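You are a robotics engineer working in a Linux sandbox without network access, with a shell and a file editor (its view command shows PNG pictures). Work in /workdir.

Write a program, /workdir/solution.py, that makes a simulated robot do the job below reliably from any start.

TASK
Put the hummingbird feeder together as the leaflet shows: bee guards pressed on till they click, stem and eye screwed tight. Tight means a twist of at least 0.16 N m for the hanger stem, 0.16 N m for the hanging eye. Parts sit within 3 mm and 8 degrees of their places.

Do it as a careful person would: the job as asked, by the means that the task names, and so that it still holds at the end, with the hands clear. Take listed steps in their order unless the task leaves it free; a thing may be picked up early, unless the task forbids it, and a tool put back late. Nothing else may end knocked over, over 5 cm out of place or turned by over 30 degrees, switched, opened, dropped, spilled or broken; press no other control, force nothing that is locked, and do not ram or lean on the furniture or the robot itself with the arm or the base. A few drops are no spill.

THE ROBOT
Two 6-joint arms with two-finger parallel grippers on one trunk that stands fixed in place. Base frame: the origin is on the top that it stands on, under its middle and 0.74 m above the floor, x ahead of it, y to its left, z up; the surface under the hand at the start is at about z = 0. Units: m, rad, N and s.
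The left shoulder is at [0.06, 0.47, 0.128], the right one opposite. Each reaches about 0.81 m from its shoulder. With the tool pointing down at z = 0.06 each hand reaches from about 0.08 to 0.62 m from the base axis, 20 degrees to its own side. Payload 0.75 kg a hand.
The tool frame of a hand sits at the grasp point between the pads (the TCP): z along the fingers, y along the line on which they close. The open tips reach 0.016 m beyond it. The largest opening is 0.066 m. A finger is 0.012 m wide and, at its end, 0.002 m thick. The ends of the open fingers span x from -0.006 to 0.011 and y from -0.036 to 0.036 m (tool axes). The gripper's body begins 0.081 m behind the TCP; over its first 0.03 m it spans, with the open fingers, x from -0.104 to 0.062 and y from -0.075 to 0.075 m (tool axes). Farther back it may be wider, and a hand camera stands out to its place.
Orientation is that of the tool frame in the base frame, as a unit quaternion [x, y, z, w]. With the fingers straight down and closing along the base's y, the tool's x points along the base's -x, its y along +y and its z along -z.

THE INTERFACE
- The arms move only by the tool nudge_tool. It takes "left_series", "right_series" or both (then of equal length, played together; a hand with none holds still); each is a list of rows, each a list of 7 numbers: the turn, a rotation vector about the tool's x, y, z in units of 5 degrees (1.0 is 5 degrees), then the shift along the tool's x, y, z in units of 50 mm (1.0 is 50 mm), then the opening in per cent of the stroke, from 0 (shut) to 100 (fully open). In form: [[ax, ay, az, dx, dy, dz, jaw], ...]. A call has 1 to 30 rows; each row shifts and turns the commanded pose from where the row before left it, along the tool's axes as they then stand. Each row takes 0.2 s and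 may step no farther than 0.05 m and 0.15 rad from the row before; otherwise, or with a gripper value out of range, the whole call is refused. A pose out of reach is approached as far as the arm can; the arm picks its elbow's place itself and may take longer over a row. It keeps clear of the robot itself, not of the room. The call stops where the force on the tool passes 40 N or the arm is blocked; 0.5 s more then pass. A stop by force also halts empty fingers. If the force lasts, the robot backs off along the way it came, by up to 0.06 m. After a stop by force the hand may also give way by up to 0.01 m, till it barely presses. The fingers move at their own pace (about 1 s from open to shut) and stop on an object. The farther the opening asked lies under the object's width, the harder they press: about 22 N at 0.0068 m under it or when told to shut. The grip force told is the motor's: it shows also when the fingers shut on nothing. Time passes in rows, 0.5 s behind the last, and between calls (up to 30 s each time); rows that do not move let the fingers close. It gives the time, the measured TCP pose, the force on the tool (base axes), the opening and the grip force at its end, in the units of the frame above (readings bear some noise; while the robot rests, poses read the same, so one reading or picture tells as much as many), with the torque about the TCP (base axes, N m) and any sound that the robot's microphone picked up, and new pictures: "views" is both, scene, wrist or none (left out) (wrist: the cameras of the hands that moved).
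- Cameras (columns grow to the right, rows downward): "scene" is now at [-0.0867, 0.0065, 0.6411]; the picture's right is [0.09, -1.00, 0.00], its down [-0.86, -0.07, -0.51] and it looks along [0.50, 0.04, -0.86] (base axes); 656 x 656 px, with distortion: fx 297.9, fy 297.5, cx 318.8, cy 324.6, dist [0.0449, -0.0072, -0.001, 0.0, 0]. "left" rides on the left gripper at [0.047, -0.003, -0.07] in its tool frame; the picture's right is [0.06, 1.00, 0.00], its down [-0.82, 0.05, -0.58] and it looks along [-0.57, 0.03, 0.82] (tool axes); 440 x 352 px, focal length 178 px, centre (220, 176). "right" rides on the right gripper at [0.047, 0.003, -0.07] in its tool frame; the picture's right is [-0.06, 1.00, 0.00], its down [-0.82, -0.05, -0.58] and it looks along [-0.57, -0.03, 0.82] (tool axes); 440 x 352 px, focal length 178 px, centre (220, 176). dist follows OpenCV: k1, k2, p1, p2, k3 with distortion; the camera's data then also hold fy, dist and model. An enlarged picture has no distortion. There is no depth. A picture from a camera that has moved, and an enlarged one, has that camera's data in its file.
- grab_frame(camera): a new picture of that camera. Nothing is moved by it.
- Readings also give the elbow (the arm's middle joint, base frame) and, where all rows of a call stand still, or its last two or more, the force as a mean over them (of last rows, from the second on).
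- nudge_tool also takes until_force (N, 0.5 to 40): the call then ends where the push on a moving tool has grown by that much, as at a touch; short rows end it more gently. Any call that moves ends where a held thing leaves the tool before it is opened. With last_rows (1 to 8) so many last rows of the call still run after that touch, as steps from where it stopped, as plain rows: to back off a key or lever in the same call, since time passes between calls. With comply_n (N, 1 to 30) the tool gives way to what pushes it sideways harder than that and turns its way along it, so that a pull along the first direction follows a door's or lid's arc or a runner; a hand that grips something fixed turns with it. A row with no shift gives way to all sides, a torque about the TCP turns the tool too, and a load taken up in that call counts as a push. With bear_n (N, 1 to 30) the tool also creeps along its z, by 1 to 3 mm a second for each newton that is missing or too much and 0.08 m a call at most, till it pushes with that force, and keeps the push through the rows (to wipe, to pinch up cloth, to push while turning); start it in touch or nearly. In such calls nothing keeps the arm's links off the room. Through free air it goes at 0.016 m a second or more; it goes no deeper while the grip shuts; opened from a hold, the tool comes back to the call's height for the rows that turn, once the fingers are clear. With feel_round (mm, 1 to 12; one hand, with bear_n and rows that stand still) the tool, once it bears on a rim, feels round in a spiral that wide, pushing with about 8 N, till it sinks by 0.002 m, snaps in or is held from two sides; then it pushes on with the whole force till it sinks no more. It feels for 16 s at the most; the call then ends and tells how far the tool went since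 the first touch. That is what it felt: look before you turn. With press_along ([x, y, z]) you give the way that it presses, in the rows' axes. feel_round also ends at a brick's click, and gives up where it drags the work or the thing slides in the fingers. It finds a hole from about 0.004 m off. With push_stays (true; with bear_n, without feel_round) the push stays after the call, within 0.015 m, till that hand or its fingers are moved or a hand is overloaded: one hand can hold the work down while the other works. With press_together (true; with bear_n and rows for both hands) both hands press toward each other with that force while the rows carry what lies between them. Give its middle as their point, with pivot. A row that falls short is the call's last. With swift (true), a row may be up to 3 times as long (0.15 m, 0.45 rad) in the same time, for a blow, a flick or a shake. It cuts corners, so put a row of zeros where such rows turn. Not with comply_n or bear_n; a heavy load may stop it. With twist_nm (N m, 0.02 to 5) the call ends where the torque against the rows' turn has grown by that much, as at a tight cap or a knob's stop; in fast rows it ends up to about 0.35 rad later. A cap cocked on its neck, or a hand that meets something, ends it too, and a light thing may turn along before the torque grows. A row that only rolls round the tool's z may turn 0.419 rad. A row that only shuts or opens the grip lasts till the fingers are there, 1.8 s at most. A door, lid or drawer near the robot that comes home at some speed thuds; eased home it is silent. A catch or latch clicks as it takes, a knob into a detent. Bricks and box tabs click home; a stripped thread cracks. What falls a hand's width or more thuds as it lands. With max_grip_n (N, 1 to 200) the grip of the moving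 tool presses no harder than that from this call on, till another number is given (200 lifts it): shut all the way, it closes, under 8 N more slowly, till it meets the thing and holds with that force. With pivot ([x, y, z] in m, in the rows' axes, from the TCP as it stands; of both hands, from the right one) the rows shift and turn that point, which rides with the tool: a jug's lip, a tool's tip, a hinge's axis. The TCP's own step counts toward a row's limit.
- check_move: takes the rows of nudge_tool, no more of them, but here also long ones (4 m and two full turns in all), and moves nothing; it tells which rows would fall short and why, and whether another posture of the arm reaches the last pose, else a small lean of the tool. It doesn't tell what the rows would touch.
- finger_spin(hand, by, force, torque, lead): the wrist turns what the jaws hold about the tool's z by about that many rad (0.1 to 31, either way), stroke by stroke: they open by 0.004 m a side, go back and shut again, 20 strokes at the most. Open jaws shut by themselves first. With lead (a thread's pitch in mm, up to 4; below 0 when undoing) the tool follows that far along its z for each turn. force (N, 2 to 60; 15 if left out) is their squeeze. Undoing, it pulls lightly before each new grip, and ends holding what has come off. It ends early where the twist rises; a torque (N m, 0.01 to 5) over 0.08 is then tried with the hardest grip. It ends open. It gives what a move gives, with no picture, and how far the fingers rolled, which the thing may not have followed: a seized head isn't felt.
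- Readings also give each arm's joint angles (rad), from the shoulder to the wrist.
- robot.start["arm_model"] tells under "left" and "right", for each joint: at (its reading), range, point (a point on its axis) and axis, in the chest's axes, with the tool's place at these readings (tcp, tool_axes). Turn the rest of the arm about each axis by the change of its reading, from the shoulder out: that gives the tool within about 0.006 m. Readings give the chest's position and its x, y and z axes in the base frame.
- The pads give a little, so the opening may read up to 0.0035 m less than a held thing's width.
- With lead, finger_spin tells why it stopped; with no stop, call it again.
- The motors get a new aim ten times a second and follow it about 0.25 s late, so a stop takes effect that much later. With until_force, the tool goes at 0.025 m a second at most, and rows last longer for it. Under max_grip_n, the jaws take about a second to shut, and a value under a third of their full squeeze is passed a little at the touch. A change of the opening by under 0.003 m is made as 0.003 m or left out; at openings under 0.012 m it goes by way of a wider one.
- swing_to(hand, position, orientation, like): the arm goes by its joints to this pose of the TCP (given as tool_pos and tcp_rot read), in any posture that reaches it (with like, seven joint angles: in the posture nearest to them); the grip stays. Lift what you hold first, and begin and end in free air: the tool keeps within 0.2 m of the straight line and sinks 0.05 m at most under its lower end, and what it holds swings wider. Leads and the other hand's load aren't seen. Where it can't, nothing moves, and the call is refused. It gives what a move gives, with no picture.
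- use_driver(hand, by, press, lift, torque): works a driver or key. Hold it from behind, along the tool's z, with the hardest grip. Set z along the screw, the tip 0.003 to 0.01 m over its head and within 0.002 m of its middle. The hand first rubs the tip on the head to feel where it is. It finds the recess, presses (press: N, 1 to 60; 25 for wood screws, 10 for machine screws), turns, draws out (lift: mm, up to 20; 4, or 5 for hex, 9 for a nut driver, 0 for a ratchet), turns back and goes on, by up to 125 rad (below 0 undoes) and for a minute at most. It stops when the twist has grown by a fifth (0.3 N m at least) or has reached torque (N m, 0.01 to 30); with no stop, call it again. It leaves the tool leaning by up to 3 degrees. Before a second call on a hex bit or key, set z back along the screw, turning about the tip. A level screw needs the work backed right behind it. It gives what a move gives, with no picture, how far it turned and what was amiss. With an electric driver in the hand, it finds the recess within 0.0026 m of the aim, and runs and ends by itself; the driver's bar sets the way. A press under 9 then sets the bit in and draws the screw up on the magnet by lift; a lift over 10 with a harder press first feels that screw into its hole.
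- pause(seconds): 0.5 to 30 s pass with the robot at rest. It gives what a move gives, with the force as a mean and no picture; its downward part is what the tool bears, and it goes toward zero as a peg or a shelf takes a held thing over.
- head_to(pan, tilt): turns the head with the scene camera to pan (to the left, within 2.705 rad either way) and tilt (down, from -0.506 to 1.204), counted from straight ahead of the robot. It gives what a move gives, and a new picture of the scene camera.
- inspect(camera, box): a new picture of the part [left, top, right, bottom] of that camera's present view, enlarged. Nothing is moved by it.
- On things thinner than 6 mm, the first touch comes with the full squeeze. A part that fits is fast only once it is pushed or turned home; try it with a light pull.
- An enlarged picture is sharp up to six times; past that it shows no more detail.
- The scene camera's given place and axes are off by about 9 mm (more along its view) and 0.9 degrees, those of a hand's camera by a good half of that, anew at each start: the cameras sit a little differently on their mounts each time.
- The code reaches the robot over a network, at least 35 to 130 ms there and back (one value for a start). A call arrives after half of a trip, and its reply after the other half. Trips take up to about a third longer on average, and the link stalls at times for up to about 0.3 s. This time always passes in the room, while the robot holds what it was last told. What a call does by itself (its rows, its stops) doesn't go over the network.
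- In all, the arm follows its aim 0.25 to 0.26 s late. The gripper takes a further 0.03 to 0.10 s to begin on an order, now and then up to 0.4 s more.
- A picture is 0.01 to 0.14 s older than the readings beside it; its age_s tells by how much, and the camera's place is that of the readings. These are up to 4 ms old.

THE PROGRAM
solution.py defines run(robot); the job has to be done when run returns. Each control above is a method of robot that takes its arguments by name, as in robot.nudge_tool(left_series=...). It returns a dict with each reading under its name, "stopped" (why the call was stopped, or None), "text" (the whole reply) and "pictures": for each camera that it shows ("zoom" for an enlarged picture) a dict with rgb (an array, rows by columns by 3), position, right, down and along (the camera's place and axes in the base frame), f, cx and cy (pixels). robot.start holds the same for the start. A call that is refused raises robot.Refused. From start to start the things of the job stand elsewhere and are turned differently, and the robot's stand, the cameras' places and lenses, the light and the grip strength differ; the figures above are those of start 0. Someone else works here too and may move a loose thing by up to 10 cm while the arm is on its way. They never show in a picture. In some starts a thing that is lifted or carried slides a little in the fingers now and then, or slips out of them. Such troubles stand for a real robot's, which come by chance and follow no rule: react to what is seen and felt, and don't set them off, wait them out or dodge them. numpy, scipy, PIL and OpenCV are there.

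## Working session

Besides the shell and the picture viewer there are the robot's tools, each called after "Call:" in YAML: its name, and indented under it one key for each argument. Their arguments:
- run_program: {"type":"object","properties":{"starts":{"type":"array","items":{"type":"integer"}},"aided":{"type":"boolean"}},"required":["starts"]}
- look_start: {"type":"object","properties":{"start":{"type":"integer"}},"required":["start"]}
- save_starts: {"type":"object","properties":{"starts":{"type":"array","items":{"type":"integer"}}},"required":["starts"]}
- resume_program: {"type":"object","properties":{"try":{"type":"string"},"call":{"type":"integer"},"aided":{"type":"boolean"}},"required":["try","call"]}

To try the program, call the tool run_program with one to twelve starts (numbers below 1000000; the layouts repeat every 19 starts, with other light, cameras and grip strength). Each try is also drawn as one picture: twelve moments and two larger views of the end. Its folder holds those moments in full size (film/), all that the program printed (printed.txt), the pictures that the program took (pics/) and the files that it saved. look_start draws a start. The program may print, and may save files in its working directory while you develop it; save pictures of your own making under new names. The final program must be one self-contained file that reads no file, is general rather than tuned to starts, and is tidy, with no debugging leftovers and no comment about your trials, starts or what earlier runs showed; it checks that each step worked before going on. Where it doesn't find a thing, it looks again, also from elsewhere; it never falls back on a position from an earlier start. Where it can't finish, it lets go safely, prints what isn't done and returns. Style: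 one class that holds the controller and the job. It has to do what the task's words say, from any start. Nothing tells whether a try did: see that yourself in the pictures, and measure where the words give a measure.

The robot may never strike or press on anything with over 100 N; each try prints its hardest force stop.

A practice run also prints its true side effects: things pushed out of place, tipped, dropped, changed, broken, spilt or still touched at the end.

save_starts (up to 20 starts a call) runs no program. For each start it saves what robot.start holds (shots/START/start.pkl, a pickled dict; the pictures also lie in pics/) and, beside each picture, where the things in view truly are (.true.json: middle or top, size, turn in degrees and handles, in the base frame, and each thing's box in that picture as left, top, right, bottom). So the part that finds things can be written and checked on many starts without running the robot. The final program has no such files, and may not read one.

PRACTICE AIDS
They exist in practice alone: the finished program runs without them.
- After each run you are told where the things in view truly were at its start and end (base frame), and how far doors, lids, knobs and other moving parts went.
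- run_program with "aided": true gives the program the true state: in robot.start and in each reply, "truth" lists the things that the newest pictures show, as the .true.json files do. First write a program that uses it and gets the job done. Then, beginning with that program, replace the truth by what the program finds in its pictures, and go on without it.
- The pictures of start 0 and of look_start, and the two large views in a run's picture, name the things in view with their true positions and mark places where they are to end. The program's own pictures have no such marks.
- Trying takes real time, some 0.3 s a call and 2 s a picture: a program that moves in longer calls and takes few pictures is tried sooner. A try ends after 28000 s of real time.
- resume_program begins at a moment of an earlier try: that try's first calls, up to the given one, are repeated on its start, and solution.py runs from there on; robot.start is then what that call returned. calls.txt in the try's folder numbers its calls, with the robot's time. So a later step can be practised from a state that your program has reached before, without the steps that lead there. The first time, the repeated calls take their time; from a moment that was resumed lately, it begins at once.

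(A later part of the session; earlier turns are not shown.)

```bash
cd /workdir && awk '/^\[138 /,/^\[294 /' runs/022_start12/dev.txt | grep -v '^chest\|^head\|^right j\|^left j' | cut -c1-200
```

```text
[138 216s]   go r 4 [315 -15  93] e [-0.2 -0.8 -0.6] dq [ 1 -3  8 -2 -5  0] F [0.2, 0.2, -1.0]
[138 216s] CHECKPOINT add['flower', '4']
[138 216s] fetch flower
[138 216s] relay flower2
[138 216s] pick left flower2 [564 121  18]/168
[139 223s]   go r 28 [ 280 -471  249] e [-0.1 -0.8 -0.4] dq [-1  4 -2 -3  4  1] F [2.5, 0.6, -0.1]
[141 231s]   go l 18 [563 120  61] e [-0.6 -1.1  3.2] dq [-2 -9  8 -1 -6  5] F [-2.4, 1.6, 0.4]
[142 231s]   obs left z1.0 flower2 True share 0.99/84 d [0.24 0.61 0.21] [-0. -0.  0.] err [12.1 10.4 -0.7] tilt 0
[143 233s]   go l 5 [564 122  21] e [0.3 1.2 3.5] dq [  1 -16  21   3 -14   5] F [1.0, -0.4, 1.1]
[144 234s]   go l 1 [565 121  21] e [1.2 0.2 3. ] dq [ 0 -5  0  4 -1  1] F [0.4, 0.0, -0.5]
[145 235s]   go l 1 [564 122  17] e [-0.3  0.3  1.5] dq [  0 -10  15   0 -11  -2] F [1.3, -1.1, 0.7]
[147 236s]   obs left z3.4 flower2 True share 0.92/281 d [ 0.43 -0.24  0.32] [-0.2  0.8  0.4] err [12.   9.6 -0.3] tilt 0
[148 238s]   go l 4 [562 125  60] e [-1.5  1.2  2.3] dq [ -1 -11  14   2  -1   5] F [0.3, 0.3, -1.4]
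[148 238s] put_down left flower2 [474 200   0]/0
[149 241s]   go l 10 [478 207  58] e [1.1 0.5 0.9] dq [ 1  0 -4  2  3  5] F [3.3, -1.6, -1.1]
[150 241s]   obs left z3.4 flower2 True share 0.86/282 d [-0.03  0.1  -0.02] [0.  0.3 0.1] err [11.2  8.9  0.5] tilt 1
[151 243s]   go l 4 [478 207  26] e [1.1 0.4 2.8] dq [ 0 -3 -6  6  7  0] F [0.1, 1.0, 1.6]
[152 244s]   go l 3 [477 206  17] e [0.9 0.2 2.5] dq [ 1 -3 -5  2  6  9] F [-0.2, 1.0, 3.5]
[154 248s]   go l 5 [478 207  71] e [1.1 0.7 3.7] dq [ 1 -4 -6  5  7  4] F [1.7, -0.9, -0.4]
[154 248s] pick left flower2 [476 203  18]/180
[155 250s]   go l 4 [476 204  59] e [0.  1.1 1. ] dq [ 0 -4  4  4 -1  2] F [-2.6, 1.4, 0.0]
[156 250s]   obs left z1.0 flower2 True share 0.99/90 d [0.01 0.14 0.03] [-0.   0.  -0.8] err [11.9  9.3 -0.7] tilt 0
[157 252s]   go l 5 [477 204  21] e [0.6 0.1 2. ] dq [ 1 -3 -2  1  3  4] F [-0.1, -0.3, 0.6]
[158 253s]   go l 1 [476 204  19] e [-0.6  0.4  0.9] dq [ 1 -2  0 -2  5  3] F [-1.4, 0.9, 0.9]
[160 254s]   obs left z3.5 flower2 True share 0.88/269 d [ 0.53 -0.16 -0.41] [-0.9 -0.4 -0.4] err [11.9  9.9 -0.6] tilt 0
[161 256s]   go l 4 [475 205  59] e [-1.1  0.6 -0.6] dq [ 0 -2  6  0 -1  3] F [0.1, 0.4, -1.0]
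[161 256s] fetch -> left w [32.2, 48.4]
[161 256s] fit left flower2
[162 262s]   go l 28 [227  45  95] e [-0.3  1.2  0.1] dq [-2 -6  9  5 -6 -6] F [1.1, -2.3, -0.2]
[163 262s]   obs left z1.3 cover1 True share 0.91/950 d [ 0.41 -0.88  0.09] [-0.  -0.   1.5] err [ 9.7 10.1 -0.2] tilt 0
[164 262s]   obs left z3.5 flower2 True share 0.80/270 d [ 0.01  0.11 -0.16] [-0.1 -0.3 -0.3] err [ 9.4  8.5 -0.8] tilt 1
[165 264s]   go l 3 [228  45  82] e [1.7 1.6 0.3] dq [ 2 -6  9  6 -7  1] F [-0.3, -0.4, 0.8]
[166 265s]   go l 1 [226  43  81] e [-0.8 -0.2 -0.3] dq [-1 -1  2 -1 -3 -3] F [1.1, -1.8, -0.3]
[167 267s]   go l 3 [226  44  75] e [0.4 0.2 2.8] dq [  1 -10   6   0  -7   2] F [0.3, 0.4, 1.9]
[167 267s] enter flower2 True off [ 0.36 -1.04 21.46] entry 24.6 calls 3
[168 268s]   go l 4 [227  44  52] e [0.5 1.1 1.7] dq [ 0 -6  5  4 -1  1] F [0.9, 0.6, 6.0]
[170 271s]   go l 4 [226  47  90] e [-0.7  2.6 -1. ] dq [-1 -7 15  3 -7  6] F [-0.1, -1.3, -0.2]
[170 271s] CHECKPOINT add['flower', '5']
[170 271s] fetch flower
[170 271s] relay flower5
[170 271s] pick right flower5 [ 182 -338   18]/168
[171 276s]   go l 16 [281 471 249] e [ 0.6  1.2 -1.2] dq [ 7  2  2 -1 -3  8] F [0.9, 0.7, 1.5]
[172 278s]   go r 9 [ 183 -337   58] e [0.7 1.3 0.1] dq [-1  4 -3  5 -1 -5] F [0.0, -0.1, 0.4]
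[173 278s]   obs right z1.0 flower5 True share 1.00/86 d [-1.75 -0.29  0.3 ] [-0.   0.   0.1] err [10.7  9.  -0.7] tilt 0
[174 280s]   REACH et the robot's body; short by 0.012 m and 0.0 rad)
[175 281s] pick RAISED RuntimeError('a pose is out of reach')
[175 281s] relay RAISED RuntimeError('a pose is out of reach')
[175 281s] fetch RAISED RuntimeError('a pose is out of reach')
[175 281s] FREE HANDS
[176 282s] withdraw right
[177 283s]   go r 3 [ 182 -337   54] e [-1.1 -0.6 -0.4] dq [ 1  5 -1 -1  6 -2] F [0.3, -0.6, -2.1]
[178 285s]   go r 3 [ 188 -338   73] e [ 0.2 -1.1 -0.4] dq [-3  6 -2 -3  4 -6] F [-0.1, -0.2, -1.2]
[179 286s] survey
[180 289s]   go r 9 [ 280 -471  249] e [-0.2 -1.3 -1.1] dq [-5  4  1 -1  2 -1] F [0.0, 0.7, -1.1]
[181 290s] fetch flower
[181 290s] relay flower5
[181 290s] pick right flower5 [ 181 -339   18]/168
[182 293s]   go r 9 [ 182 -338   58] e [ 0.2  0.9 -0.1] dq [ 6  0  0 -1 -5  5] F [1.0, -0.2, 1.2]
[183 293s]   obs right z1.0 flower5 True share 0.99/86 d [0.03 0.19 0.31] [-0.   0.  -0.1] err [10.6  9.2 -0.7] tilt 0
[184 294s]   REACH et the robot's body; short by 0.003 m and 0.0 rad)
[185 295s] pick RAISED RuntimeError('a pose is out of reach')
[185 295s] relay RAISED RuntimeError('a pose is out of reach')
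[185 295s] fetch RAISED RuntimeError('a pose is out of reach')
[185 295s] FREE HANDS
[186 296s] withdraw right
[187 298s]   go r 3 [ 183 -338   59] e [ 0.  -0.7 -0.6] dq [-1  1  2 -2 -1  0] F [0.0, -0.2, -2.4]
[188 299s]   go r 3 [ 186 -339   78] e [-0.3 -1.2 -1.6] dq [ 3  5  2 -7 -1  3] F [-0.4, -0.6, -2.0]
[189 300s] survey
[190 303s]   go r 9 [ 279 -471  249] e [-0.5 -0.7 -1.5] dq [ 1  0  5 -5 -2  7] F [-0.6, -1.0, -2.4]
[191 304s] fetch flower
[191 304s] relay flower5
[191 304s] pick right flower5 [ 179 -334   18]/168
[192 308s]   go r 11 [ 180 -333   58] e [ 1.4  1.2 -0.1] dq [-2  6 -5  0 -2  0] F [0.0, 0.5, 1.0]
[193 308s]   obs right z1.0 flower5 True share 0.98/88 d [0.26 0.01 0.29] [-0.   0.   0.1] err [10.7  9.5 -0.6] tilt 0
[194 310s]   go r 5 [ 180 -333   18] e [0.9 1.2 0.1] dq [ 1  3 -4  0 -1 -1] F [0.2, -0.4, 1.6]
[196 311s]   obs right z3.4 flower5 True share 0.82/283 d [-0.21 -0.2   0.48] [1.  0.4 0.8] err [10.3  9.3 -0.6] tilt 0
[197 313s]   go r 4 [ 180 -333   56] e [-0.5 -0.1 -1.4] dq [ 2  8  0  0 -1 12] F [0.9, 0.2, -2.0]
[197 313s] put_down right flower5 [ 199 -275    0]/0
[198 316s]   go r 14 [ 205 -274   57] e [0.4 0.5 0.1] dq [-3  1 -1  4  0 -3] F [-1.3, -1.8, -1.1]
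[199 316s]   obs right z3.4 flower5 True share 0.83/284 d [-0.05  0.03  0.15] [ 0.2  0.1 -0.1] err [10.3  8.2 -0.3] tilt 1
[200 318s]   go r 4 [ 206 -273   23] e [0.7 1.3 0.1] dq [-3  2 -3  7 -1 -9] F [0.4, 0.3, 1.9]
[201 320s]   go r 3 [ 207 -273   17] e [1.7 1.5 2.7] dq [-1 -5 -7 -1  7 -3] F [-0.1, -3.8, 14.8]
[203 323s]   go r 5 [ 205 -275   66] e [-0.4 -0.7 -0.8] dq [ 4  2  1 -6  0  2] F [-0.1, 0.3, -1.6]
[203 323s] pick right flower5 [ 203 -271   18]/180
[204 326s]   go r 8 [ 205 -271   59] e [1.1 0.7 0.1] dq [ 3  2 -3 -7 -2  3] F [0.8, 1.4, -0.7]
[205 326s]   obs right z1.0 flower5 True share 0.99/91 d [0.97 0.56 0.06] [-0.   0.  -0.6] err [10.5  8.8 -0.7] tilt 0
[206 328s]   go r 5 [ 205 -270   19] e [0.6 1.4 0.5] dq [ 1  2 -4  2  1  4] F [-0.3, 0.9, 0.3]
[207 329s]   go r 1 [ 204 -270   19] e [ 0.1  0.3 -0. ] dq [-1  1 -1  2  0 -3] F [0.6, -0.1, -0.2]
[209 330s]   obs right z3.4 flower5 True share 0.78/271 d [ 0.44 -0.35 -0.48] [-0.2  0.5  0.6] err [10.1  8.9 -0.5] tilt 0
[210 332s]   go r 4 [ 204 -272   59] e [-0.1 -0.5 -0.9] dq [-1  3  1  0  0 -1] F [-0.3, -0.6, -1.1]
[210 332s] fetch -> right w [48.4, 32.2]
[210 332s] fit right flower5
[211 339s]   go r 29 [289  51  96] e [-0.8 -0.3  1.3] dq [ 0  0 -3  3  6 -2] F [-0.8, -3.0, -0.4]
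[212 339s]   obs right z1.2 cover1 True share 0.80/857 d [ 1.28  2.21 -0.37] [ 0.1 -0.2 -0.7] err [ 9.8  9.8 -0.2] tilt 0
[213 339s]   obs right z3.4 flower5 True share 0.71/271 d [ 0.04  0.05 -0.07] [-0.   0.3 -0.1] err [ 8.2 10.3 -1.3] tilt 1
[214 340s]   go r 3 [289  53  83] e [-0.6  0.9  2.2] dq [ 1 -1 -6  3  3 -3] F [0.2, 0.6, 0.3]
[215 342s]   go r 1 [291  53  82] e [1.  0.6 0.8] dq [ 0 -1  0 -3 -4  0] F [-0.6, 1.2, 0.0]
[216 343s]   go r 1 [290  52  82] e [-0.1 -0.4 -0.1] dq [-1  1 -1  1  2 -1] F [1.7, 2.9, 0.2]
[217 344s]   go r 3 [289  50  71] e [-0.6 -0.6 -0. ] dq [1 0 0 0 4 0] F [-1.6, -2.9, 0.4]
[217 344s] enter flower5 True off [-0.95  2.38 18.43] entry 24.6 calls 4
[218 346s]   go r 4 [290  52  52] e [0.2 0.3 2.1] dq [ 0 -3 -2  1  2 -3] F [2.2, 4.6, 0.5]
[220 349s]   go r 4 [290  53  93] e [ 0.1 -0.5  0.8] dq [ 0  0 -2 -1  4  0] F [-0.3, 0.9, -0.9]
[220 349s] CHECKPOINT add['guard', '1']
[220 349s] fetch guard
[220 349s] pick right guard10 [ 373 -203   19]/180
[221 353s]   go r 16 [ 376 -202   59] e [ 2.   1.  -0.3] dq [ 2  6 -8 -6  0  5] F [2.4, 1.2, -0.9]
[222 353s]   obs right z1.0 guard10 True share 0.98/41 d [-0.59 -0.26 -0.01] [0. 0. 0.] err [ 9.9  9.6 -0. ] tilt 0
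[223 355s]   go r 5 [ 375 -202   21] e [1.6 1.9 2. ] dq [ 0  1 -9  3  5 -1] F [0.2, -0.2, 1.6]
[224 356s]   go r 1 [ 372 -203   19] e [-0.6 -0.3 -0.7] dq [0 2 0 0 2 0] F [-1.3, -1.5, 0.3]
[226 357s]   obs right z5.4 guard10 True share 0.84/164 d [-0.24 -0.33 -0.1 ] [-0.1  0.2  1. ] err [8.9 9.2 0.2] tilt 0
[227 359s]   go r 4 [ 372 -204   58] e [ 0.6  0.5 -0.8] dq [-1  8 -9  1  8 -1] F [-0.9, 1.0, -1.5]
[227 359s] fetch -> right w [48.4, 14.8]
[227 359s] fit right guard10
[228 362s]   go r 9 [264 -52  94] e [-1.4 -0.4  0.7] dq [ 0 -4  4  6  0 -5] F [-1.2, -2.9, -0.2]
[229 362s]   obs right z1.3 cover1 True share 0.83/843 d [ 0.27 -0.23  0.37] [ 0.  -0.1 -0.2] err [10.1  9.9 -0.1] tilt 0
[230 362s]   obs right z5.4 guard10 True share 0.83/164 d [-0.04  0.01 -0.01] [ 0.   0.5 -0.3] err [9.9 9.7 0.4] tilt 0
[231 362s]   obs right z4.9 flower4 True share 0.62/273 d [1.18 0.39 0.14] [-0.   0.  -0.5] err [10.7 11.  -1.2] tilt 0
[232 364s]   go r 3 [265 -50  81] e [0.3 1.1 0.5] dq [ 1  4 -8 -1  6 -1] F [1.1, 0.2, 0.7]
[233 365s]   go r 1 [265 -52  81] e [-0.3 -0.9 -0. ] dq [-1  0  0  1  4 -2] F [-1.3, -1.4, -0.9]
[234 366s]   go r 3 [264 -52  71] e [0.2 0.9 0.7] dq [ 1 -1  0 -1 -3  1] F [0.0, -2.0, 0.8]
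[234 366s] enter guard10 True off [-1.04 -1.44  4.79] entry 10.1 calls 3
[235 368s]   go r 3 [266 -50  69] e [0.8 0.7 5.1] dq [ 0 -6 -8 -3 10 -1] F [1.9, 0.1, 3.5]
[235 368s] fit RAISED RuntimeError("the guard doesn't go all the way down")
[235 368s] FREE HANDS
[236 369s] withdraw right
[237 371s]   go r 3 [265 -51  80] e [-0.1 -0.2 -1.4] dq [ 0  6 -5  0  7  0] F [-0.1, -0.3, -0.8]
[238 372s]   go r 3 [265 -51 101] e [-0.2  0.   0.1] dq [ 0  2 -4  0  5  0] F [0.0, 1.0, -0.6]
[239 373s] survey
[240 377s]   go r 16 [ 280 -470  250] e [-0.3 -0.1 -0.5] dq [-1  3  0  1  3 -1] F [1.6, 0.2, 1.7]
[241 378s] press_home guard10
[242 383s]   go r 16 [263 -52 105] e [-1.5 -0.8  0.2] dq [ 1 -6  9  4 -5 -3] F [-1.2, -3.0, -0.2]
[243 383s]   obs right z1.0 cover1 True share 0.84/735 d [1.   0.18 0.31] [-0.  -0.   0.7] err [9.5 9.8 0. ] tilt 0
[243 383s] track 0.7 ('cover', [0.253, -0.005, 0.044], 148.0, 0)
[245 386s]   go r 3 [267 -51  85] e [ 0.7 -0.8  1.5] dq [-3 -6  4  1 -3 -6] F [0.7, -0.3, 1.0]
[246 387s]   go r 1 [266 -50  84] e [0.  0.5 0.6] dq [ 0 -1  0  2 -2  0] F [0.2, -0.8, 2.0]
[247 388s]   go r 2 [266 -49  82] e [0.2 0.5 5.3] dq [ 1 -8 -5 -1  7 -2] F [-1.4, -2.7, 9.4]
[248 389s]   EXTRA {'heard': 'snap'}
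[250 392s]   go r 4 [266 -50 111] e [ 0.6 -0.3 -0.9] dq [ 0  7 -7 -3 10  0] F [0.8, -0.7, -1.1]
[250 392s] CHECKPOINT add['guard', '2']
[250 392s] fetch guard
[250 392s] pick right guard8 [ 278 -221   20]/180
[251 395s]   go r 10 [ 278 -221   60] e [-0.2  0.8  0.3] dq [ 2  0 -2  1  1 -1] F [0.9, 1.9, 0.4]
[252 395s]   obs right z1.0 guard8 True share 0.97/40 d [-0.17 -0.5  -0.01] [-0. -0. -0.] err [ 9.9  9.1 -0. ] tilt 0
[253 397s]   go r 5 [ 279 -222   20] e [0.6 0.2 0.9] dq [-2 -4  1  1 -3 -2] F [0.0, 0.6, 1.3]
[255 399s]   obs right z5.4 guard8 True share 0.80/156 d [-0.22 -0.06  0.09] [ 0.1 -0.4  1. ] err [9.1 9.5 0.2] tilt 0
[256 400s]   go r 4 [ 278 -224   59] e [-0.5 -1.4 -0.4] dq [-1  1  0 -1  6 -1] F [-0.6, 0.0, -1.2]
[256 400s] fetch -> right w [48.4, 14.2]
[256 400s] fit right guard8
[257 404s]   go r 10 [208 -16  95] e [-2.9 -0.8  1.2] dq [ 5 -5  5  1  3  2] F [-0.8, -2.4, -1.1]
[258 404s]   obs right z1.4 cover1 True share 0.93/838 d [-0.75  0.19  0.25] [ 0.  0. -0.] err [10.1 10.5  0.1] tilt 0
[259 404s]   obs right z5.4 guard8 True share 0.80/158 d [-0.09 -0.    0.16] [0.5 0.2 0.9] err [10.1  9.7  0.4] tilt 1
[260 404s]   obs right z5.0 flower6 True share 0.65/264 d [0.89 0.72 0.15] [-0.   0.   0.1] err [12.1  9.6 -0.9] tilt 0
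[261 406s]   go r 3 [212 -16  83] e [1.2 0.1 2.6] dq [ 0 -4 -2 -5  2 -1] F [0.1, 0.0, 0.3]
[262 407s]   go r 1 [212 -16  82] e [0.6 0.1 1.3] dq [-1 -4  2 -1 -3  2] F [-0.4, -0.3, 1.0]
[263 409s]   go r 3 [211 -17  71] e [-0.7 -0.3  0.2] dq [1 0 0 2 3 2] F [-1.5, -1.0, -0.7]
[263 409s] enter guard8 True off [ 0.12 -1.72  4.21] entry 10.1 calls 3
[264 410s]   go r 2 [211 -15  69] e [0.4 1.  4.6] dq [-1 -9 -2  2  0 -3] F [0.3, 0.7, 3.1]
[265 411s]   EXTRA {'heard': 'snap'}
[267 414s]   go r 4 [211 -19 106] e [ 0.2 -1.1 -0.1] dq [-1 -3  6 -1 -2 -3] F [0.4, -0.4, -2.2]
[267 414s] CHECKPOINT add['guard', '3']
[267 414s] fetch guard
[267 414s] pick right guard9 [ 432 -318   19]/180
[268 418s]   go r 13 [ 433 -320   60] e [ 1.3 -2.3  0.8] dq [-5 -4  3 -4 -6 -6] F [0.9, 0.5, 0.9]
[269 418s]   obs right z1.0 guard9 True share 0.97/40 d [-0.77 -0.69 -0.  ] [-0.  0.  0.] err [10.3  9.7 -0. ] tilt 0
[270 420s]   go r 5 [ 432 -318   21] e [1.2 0.4 1.1] dq [ 0 -3  0  0 -4 -1] F [0.9, -0.4, 1.2]
[272 421s]   obs right z5.4 guard9 True share 0.78/166 d [-0.63 -0.06 -0.17] [ 0.7 -0.   2.4] err [ 9.6  9.7 -0.2] tilt 0
[273 423s]   go r 4 [ 430 -318   58] e [-0.7  0.3 -0.4] dq [ 0  1  0  2  3 -1] F [0.1, 0.0, -1.9]
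[273 423s] fetch -> right w [48.4, 14.5]
[273 423s] fit right guard9
[274 429s]   go r 26 [314 -10  96] e [-0.5 -0.9  1.4] dq [ 1 -2 -1 -4  7 -7] F [-2.1, -2.7, 0.2]
[275 429s]   obs right z1.3 cover1 True share 0.75/853 d [ 0.38  0.14 -0.46] [ 0.  -0.1 -0.2] err [10.2  9.8  0. ] tilt 0
[276 429s]   obs right z5.3 guard9 True share 0.82/162 d [ 0.07  0.1  -0.02] [ 0.6 -0.3  0.4] err [10.6 10.2  0.8] tilt 0
[277 429s]   obs right z5.0 flower3 True share 0.62/296 d [-0.86  2.56  0.28] [-0.1 -0.  -5. ] err [ 8.3 10.6 -0.9] tilt 0
[278 431s]   go r 3 [314 -10  80] e [-0.3 -0.3 -0.4] dq [ 2  0  2 -4  0  0] F [1.4, 0.4, 2.2]
[279 433s]   go r 3 [313 -12  72] e [-0.2 -1.1  1.2] dq [ 0 -5  4 -3  1  1] F [-1.2, -1.6, -0.2]
[279 433s] enter guard9 True off [-1.17  2.48  5.18] entry 10.1 calls 2
[280 434s]   go r 2 [315  -9  69] e [0.8 0.5 5. ] dq [-3 -8 -3  5  2 -2] F [-0.2, -0.2, 9.2]
[280 434s] fit RAISED RuntimeError("the guard doesn't go all the way down")
[280 434s] FREE HANDS
[281 435s] withdraw right
[282 437s]   go r 3 [314 -11  81] e [-0.7 -1.5  0.2] dq [ 0 -5  8 -1 -1 -1] F [0.0, 0.5, -1.5]
[283 438s]   go r 3 [315 -11 101] e [ 0.1 -0.9  0.2] dq [-1 -3  5 -1 -2  0] F [0.6, 0.8, -1.8]
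[284 439s] survey
[285 445s]   go r 25 [ 280 -470  250] e [0.1 0.2 0.4] dq [ 3  0 -1 -2  1 -1] F [1.9, -0.1, 0.7]
[286 446s] press_home guard9
[287 452s]   go r 25 [312  -8 106] e [-2.7  1.7  0.5] dq [ 5 -4  5  2 -7  4] F [-2.9, -2.9, -0.8]
[288 452s]   obs right z1.0 cover1 True share 0.80/743 d [ 0.92  0.06 -0.07] [-0.  -0.   0.6] err [10.5 10.3 -0. ] tilt 0
[288 452s] track 0.6 ('cover', [0.252, -0.005, 0.044], 147.0, 0)
[290 456s]   go r 3 [316  -9  84] e [0.9 0.1 1.2] dq [-1 -6  6 -2 -9  3] F [-0.2, 0.9, 1.1]
[291 457s]   go r 3 [316  -8  82] e [0.9 0.6 5. ] dq [ 0 -8 -3 -1  0 -2] F [1.1, -1.2, 7.2]
[292 458s]   EXTRA {'heard': 'snap'}
[294 461s]   go r 4 [316 -10 110] e [-0.4 -1.2 -1.2] dq [ 1 -4 11 -3 -6  2] F [0.5, 0.4, -0.7]
```

```bash
cd /workdir && wc -l src/*.py dev.py && cat src/a_geometry.py
```

```text
  283 src/a_geometry.py
  225 src/b_vision.py
  551 src/c_class.py
  141 src/d_job.py
  228 src/e_fit.py
  101 src/f_steps.py
  142 dev.py
 1671 total
"""Puts the hummingbird feeder together as its leaflet shows.

The parts are found by their colour and outline.  One Kalman filter holds the poses of all parts
and the errors of the cameras and arms, and every picture refines it.  Grasps and paths are planned
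on a height map of the table, and each step is checked by sight and feel before the next begins.
"""
from types import SimpleNamespace as Record

import cv2
import numpy as np
from scipy.spatial.distance import cdist
from scipy.spatial.transform import Rotation

MM = 0.001
DEG = np.pi / 180
X, Y, Z = 0, 1, 2


def require(condition, trouble):
    if not condition:
        raise RuntimeError(trouble)


# ---------------------------------------------------------------- rigid motions (4 x 4, stackable)

def shift(offset):
    offset = np.asarray(offset, float)
    T = np.tile(np.eye(4), offset.shape[:-1] + (1, 1))
    T[..., :3, 3] = offset
    return T


def rise(height):
    return shift([0, 0, height])


def turn(axis, angle):
    angle = np.asarray(angle, float)
    T = np.tile(np.eye(4), angle.shape + (1, 1))
    a, b = (axis + 1) % 3, (axis + 2) % 3
    T[..., a, a] = T[..., b, b] = np.cos(angle)
    T[..., b, a], T[..., a, b] = np.sin(angle), -np.sin(angle)
    return T


def inverse(T):
    return np.linalg.inv(T)


def step(twist):
    """The motion of a shift (first three numbers) and a rotation vector (last three)."""
    T = shift(twist[:3])
    T[:3, :3] = Rotation.from_rotvec(twist[3:]).as_matrix()
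    return T


def gap(A, B):
    """The twist that leads from A to B, in A's axes."""
    D = inverse(A) @ B
    return np.concatenate([D[..., :3, 3], Rotation.from_matrix(D[..., :3, :3]).as_rotvec()], -1)


def adjoint(T):
    R = T[:3, :3]
    return np.block([[R, np.cross(T[:3, 3], R.T).T], [np.zeros((3, 3)), R]])


def carry(T, points):
    return points @ np.swapaxes(T[..., :3, :3], -1, -2) + T[..., None, :3, 3]


def spread(T, sigma):
    """The covariance, in T's axes, of errors that are given along the base axes."""
    A = np.kron(np.eye(2), T[:3, :3].T)
    return A @ np.diag(np.square(sigma)) @ A.T


def heading(vector):
    return np.arctan2(vector[..., 1], vector[..., 0])


def lean(T):
    """The angle between a frame's z axis and the vertical."""
    return np.arccos(np.clip(T[..., 2, 2], -1, 1))


def apart(a, b):
    """The distance of two places, seen from above."""
    return np.linalg.norm(np.asarray(a)[..., :2] - np.asarray(b)[..., :2], axis=-1)


def wrap(angle, period=2 * np.pi):
    return (angle + period / 2) % period - period / 2


# ---------------------------------------------------------------- the arms

SHOULDERS = {"left": (0.06, 0.47, 0.128), "right": (0.06, -0.47, 0.128)}
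UPPER_ARM, FOREARM, HAND = (0.06, 0, 0.3), 0.3, 0.1998
JOINT_AXES = (Z, Y, Y, X, Y, X)
JOINT_LOW = np.array([-1.1, -1.7, 0.55, -2.6, 0.25, -2.9])  # of the right arm; the left one mirrors it
JOINT_HIGH = np.array([1.315, 1.12, 2.95, 2.6, 2.08, 2.9])
# How far each joint stays behind its aim, in rad: a fixed part, and one for each metre of stretch.
SAG = np.array([[0, 9, -9, 0, 0, 0], [0, -64, 0, 0, 0, 0]]) * 0.001
FRICTION = np.array([[6, 0, 6, 3.5, 3, 5], [0, 24, 0, 0, 0, 0]]) * 0.001
STIFFNESS = 200.0  # of shoulder and elbow, N m per rad
DOWN = turn(Y, np.pi)
STROKE = 66 * MM
PAD_X, TIP_Z = 3 * MM, 16 * MM  # the middle of the fingertips, in the tool frame


def links(side, q):
    """The frames of the six joints and of the tool."""
    offsets = (shift(SHOULDERS[side]), np.eye(4), shift(UPPER_ARM) @ turn(Y, -np.pi / 2),
               shift([FOREARM, 0, 0]), np.eye(4), np.eye(4))
    frames, T = [], np.eye(4)
    for j, (offset, axis) in enumerate(zip(offsets, JOINT_AXES)):
        T = T @ offset @ turn(axis, q[..., j])
        frames.append(T)
    return frames + [T @ turn(Y, np.pi / 2) @ rise(HAND)]


def forward(side, q):
    return links(side, q)[-1]


def backward(side, T):
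    """The joint angles for a tool pose, elbow up."""
    wrist = T[..., :3, 3] - HAND * T[..., :3, 2] - SHOULDERS[side]
    upper, crook = np.hypot(UPPER_ARM[0], UPPER_ARM[2]), np.arctan2(UPPER_ARM[0], UPPER_ARM[2])
    span = (wrist ** 2).sum(-1) - upper ** 2 - FOREARM ** 2
    bend = np.arccos(np.clip(span / (2 * upper * FOREARM), -1, 1))
    swing = heading(wrist)
    pitch = (np.arctan2(np.hypot(wrist[..., 0], wrist[..., 1]), wrist[..., 2]) - crook
             - np.arctan2(FOREARM * np.sin(bend), upper + FOREARM * np.cos(bend)))
    M = turn(Y, np.pi / 2 - pitch - bend - crook) @ turn(Z, -swing) @ T @ turn(Y, -np.pi / 2)
    return np.stack([swing, pitch, bend + crook, np.arctan2(M[..., 1, 0], -M[..., 2, 0]),
                     np.arccos(np.clip(M[..., 0, 0], -1, 1)),
                     np.arctan2(M[..., 0, 1], M[..., 0, 2])], -1)


def reachable(side, q):
    q = q * [-1 if side == "left" else 1, 1, 1, 1, 1, 1]
    return ((q > JOINT_LOW) & (q < JOINT_HIGH)).all(-1)


def levers(side, q):
    """How a turn of each joint moves the TCP, one joint a row."""
    *frames, tool = links(side, q)
    return np.array([np.cross(T[:3, axis], (tool - T)[:3, 3]) for T, axis in zip(frames, JOINT_AXES)])


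def box_faces(low, high, pitch):
    """Points on the faces of a box given in mm."""
    axes = [np.linspace(a, b, int((b - a) / pitch) + 2) for a, b in zip(low, high)]
    points = np.stack(np.meshgrid(*axes), -1).reshape(-1, 3)
    return points[((points == low) | (points == high)).any(1)] * MM


GRIPPER_PIECES = [box_faces((-28, -75, -112), (32, 75, -81), 18),
                  box_faces((-106, -25, -135), (62, 25, -81), 18),
                  box_faces((30, -20, -81), (62, 20, -60), 18),
                  box_faces((-45, -45, -235), (45, 45, -112), 30)]
GRIPPER_BODY = np.concatenate(GRIPPER_PIECES)
FOREARM_BODY = box_faces((0, -35, -35), (300, 35, 35), 35)
FINGER_SECTIONS = np.array([  # z, least x, greatest x, inner y, outer y
    [16, -2, 8, 0, 2], [-20, -14.5, 15, 3.5, 18.5], [-45, -20, 23, 5, 42], [-81, -22, 24, 0, 42]])


def fingers(width):
    """The cross sections of both fingers: [finger, section, point, xyz]."""
    depth = np.r_[0, 0.15, 0.3, 0.45, 0.6, 0.8, 1, 1.3, 1.6, 2, 2.5, 3]
    z, x0, x1, y0, y1 = (np.interp(depth, range(4), column) * MM for column in FINGER_SECTIONS.T)
    one = np.stack([np.c_[x0 + (x1 - x0) * a, y + width / 2, z]
                    for a in np.linspace(0, 1, 5) for y in (y0, y1)], 1)
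    return np.stack([one, one * [1, -1, 1]])


# ---------------------------------------------------------------- the parts (sizes in mm)

def turned(profile, at=(0, 0), sides=32):
    """The corners of a convex piece with these (radius, height) pairs."""
    a = np.arange(sides) * 2 * np.pi / sides
    return np.concatenate([np.c_[at[0] + r * np.cos(a), at[1] + r * np.sin(a), np.full(sides, z)]
                           for r, z in profile])


def around(piece, count, phase=0):
    return list(carry(turn(Z, phase + np.arange(count) * 2 * np.pi / count), piece))


def hoop(radius, tube, count):
    section = turned([(tube, 0)], (radius, 0), 12)[:, [0, 2, 1]]
    return around(np.r_[section, carry(turn(Z, 2 * np.pi / count), section)], count)


def solid(colour, sharp, rough=()):
    """A shape of convex pieces.  The outline of the rough ones is trusted less."""
    pieces = list(sharp) + list(rough)
    ends = np.cumsum([0] + [len(piece) for piece in pieces])
    points = np.concatenate(pieces) * MM
    low, high = points.min(0), points.max(0)
    return Record(colour=colour, points=points, pieces=[slice(*e) for e in zip(ends, ends[1:])],
                  trust=np.where(np.arange(len(points)) < ends[len(sharp)], 1, 0.15),
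                  middle=(low + high) / 2, radius=(high - low).max() / 2, top=high[2])


PEG_CIRCLE, DECK = 57.8, 3.4  # where the cover's pegs stand
STUD = turned([(2.85, 29), (2.85, 62.2), (1.9, 63.2)], sides=16)
POST = turned([(9.84, 3.6), (9.84, 28.8)])
BOWL = turned([(62, 0), (78.6, 20), (78.9, 29.1)], sides=60)
SHAPES = {
    "dish": solid("warm", [POST, STUD]),
    "bowl": solid("white", [BOWL]),
    "stud": solid("gold", [turned([(2.85, 52.5), (2.85, 62.2), (1.9, 63.2)], sides=16)]),
    "tip": solid("gold", [turned([(2.83, 78.5), (2.83, 86.9), (1.9, 87.9)], sides=16)]),
    "cover": solid(
        "red",
        [turned([(82.8, 0), (82.8, 3.4)], sides=90), turned([(19, 0), (19, 23)])]
        + around(box_faces((80, -2.93, 0), (100.6, 2.93, 3.2), 30) / MM, 5, 36 * DEG),
        around(turned([(3.9, 0), (3.9, 25), (2.5, 28)], (PEG_CIRCLE, 0), 12), 5)
        + [piece + [0, 0, 2.5] for piece in hoop(100.64, 2.85, 40)]),
    "flower": solid(
        "white",
        [turned([(8.5, 0), (8.5, 14.5)]), turned([(12, 9.3), (12, 14.5)])]
        + around(np.r_[turned([(9.84, 9.3), (9.84, 14.5)], (8.58, 0)),
                       turned([(6.5, 6)], (6, 0))], 5)),
    "guard": solid("gold", [turned([(8.04, 0), (8.04, 9.75), (5.63, 14.7), (1, 16)])]),
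    "moat": solid("red", [turned([(25.9, 0), (25.9, 20.9)], sides=60), turned([(6.5, 1), (6.5, 24)])]),
    "stem": solid("gold", [turned([(12.41, 0), (12.41, 15.7)]), turned([(6.07, 1), (6.07, 54)]),
                           turned([(8.7, 50), (8.7, 54)]),
                           turned([(2.83, 50), (2.83, 86.9), (1.9, 87.9)], sides=16)]),
    "eye": solid("gold", [turned([(10.65, 0), (10.65, 13.3)]), turned([(7.8, 1), (7.8, 17.6)])]
                 + [piece[:, [0, 2, 1]] + [0, 0, 32.68] for piece in hoop(14.37, 2.91, 24)]),
}


def kind_of_part(count, weight, period, grips, leans, base=None, seat=None, entry=0, hover=0, threaded=False):
    """weight: in N.  period: the turn about its axis after which a part looks the same (0: round).
    grips: (height on the axis, distance from the fingertips, width) when it stands, and when it lies.
    leans: the angles from upright at which it can rest.  base, seat: where it belongs.
    entry: how far above the seat it meets its peg or rod.  hover: how far above that it is aimed."""
    return Record(**locals())


KINDS = {
    "dish": kind_of_part(1, 2.5, 0, [(19, 11, 19.7)], [0]),
    "cover": kind_of_part(1, 1.2, 72, [(14, 7, 38)], [0], "dish", (0, 0, 29), 34.2, 16),
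    "flower": kind_of_part(5, 0, 72, [(11.5, 9, 35.5)] * 2, [0], "cover", (PEG_CIRCLE, 0, DECK), 24.6, 17),
    "guard": kind_of_part(5, 0, 0, [(7, 3.5, 16), (6, 6, 16)], [0, 90], "cover", (PEG_CIRCLE, 0, 17.9), 10.1, 17),
    "stem": kind_of_part(1, 0.8, 0, [(9, 5.5, 24.8), (33, 7, 12.1)], [0, 96], "dish", (0, 0, 52), 11.2, 35, True),
    "moat": kind_of_part(1, 0.2, 0, [(13, 8, 51.8), (11, 8, 51.8)], [0], "stem", (0, 0, 54), 33.9, 17),
    "eye": kind_of_part(1, 0.3, 180, [(8, 4.5, 21.3), (32.7, 4, 34.5)], [0, 104], "stem", (0, 0, 78), 9.9, 35, True),
}


def resting(kind, place, yaw, tilt=0.0):
    """The pose of a part that rests with its middle over a place, its axis leaning toward yaw."""
    T = turn(Z, yaw) @ turn(Y, tilt) @ turn(Z, np.pi / 2 if tilt else 0)
    shape = SHAPES[kind]
    lowest = carry(T, shape.points)[..., 2].min(-1) if tilt else 0
    middle = carry(T, shape.middle[None])[..., 0, :]
    middle[..., 2] = lowest
    return shift(place - middle) @ T


def grasps(kind, T, tilts):
    """The tool poses that grip a part at T with level fingers, and the width that they grip."""
    lies = bool(lean(T) > 0.3)
    height, depth, width = np.array(KINDS[kind].grips[lies]) * MM
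    if lies:
        yaws = heading(T[:3, 2]) + np.array([0, np.pi])
    else:
        first, pitch = {"flower": (18, 36), "eye": (0, 180)}.get(kind, (0, 15))
        yaws = heading(T[:3, 0]) + np.arange(first, 360, pitch) * DEG
    yaw, tilt = (grid.ravel() for grid in np.meshgrid(yaws, np.array(tilts) * DEG))
    across = 0 if kind in ("stem", "eye") and not lies else -PAD_X  # a screw goes on the wrist's axis
    poses = (shift((T @ rise(height))[:3, 3]) @ turn(Z, yaw) @ DOWN @ turn(Y, tilt)
             @ shift([across, 0, depth - TIP_Z]))
    tips = carry(poses, fingers(width)[:, 0].reshape(-1, 3))[..., 2].min(-1)
    floor = carry(T, SHAPES[kind].points)[:, 2].min() + 1.5 * MM
    poses[:, 2, 3] += np.maximum(floor - tips, 0)
    return poses, width
```

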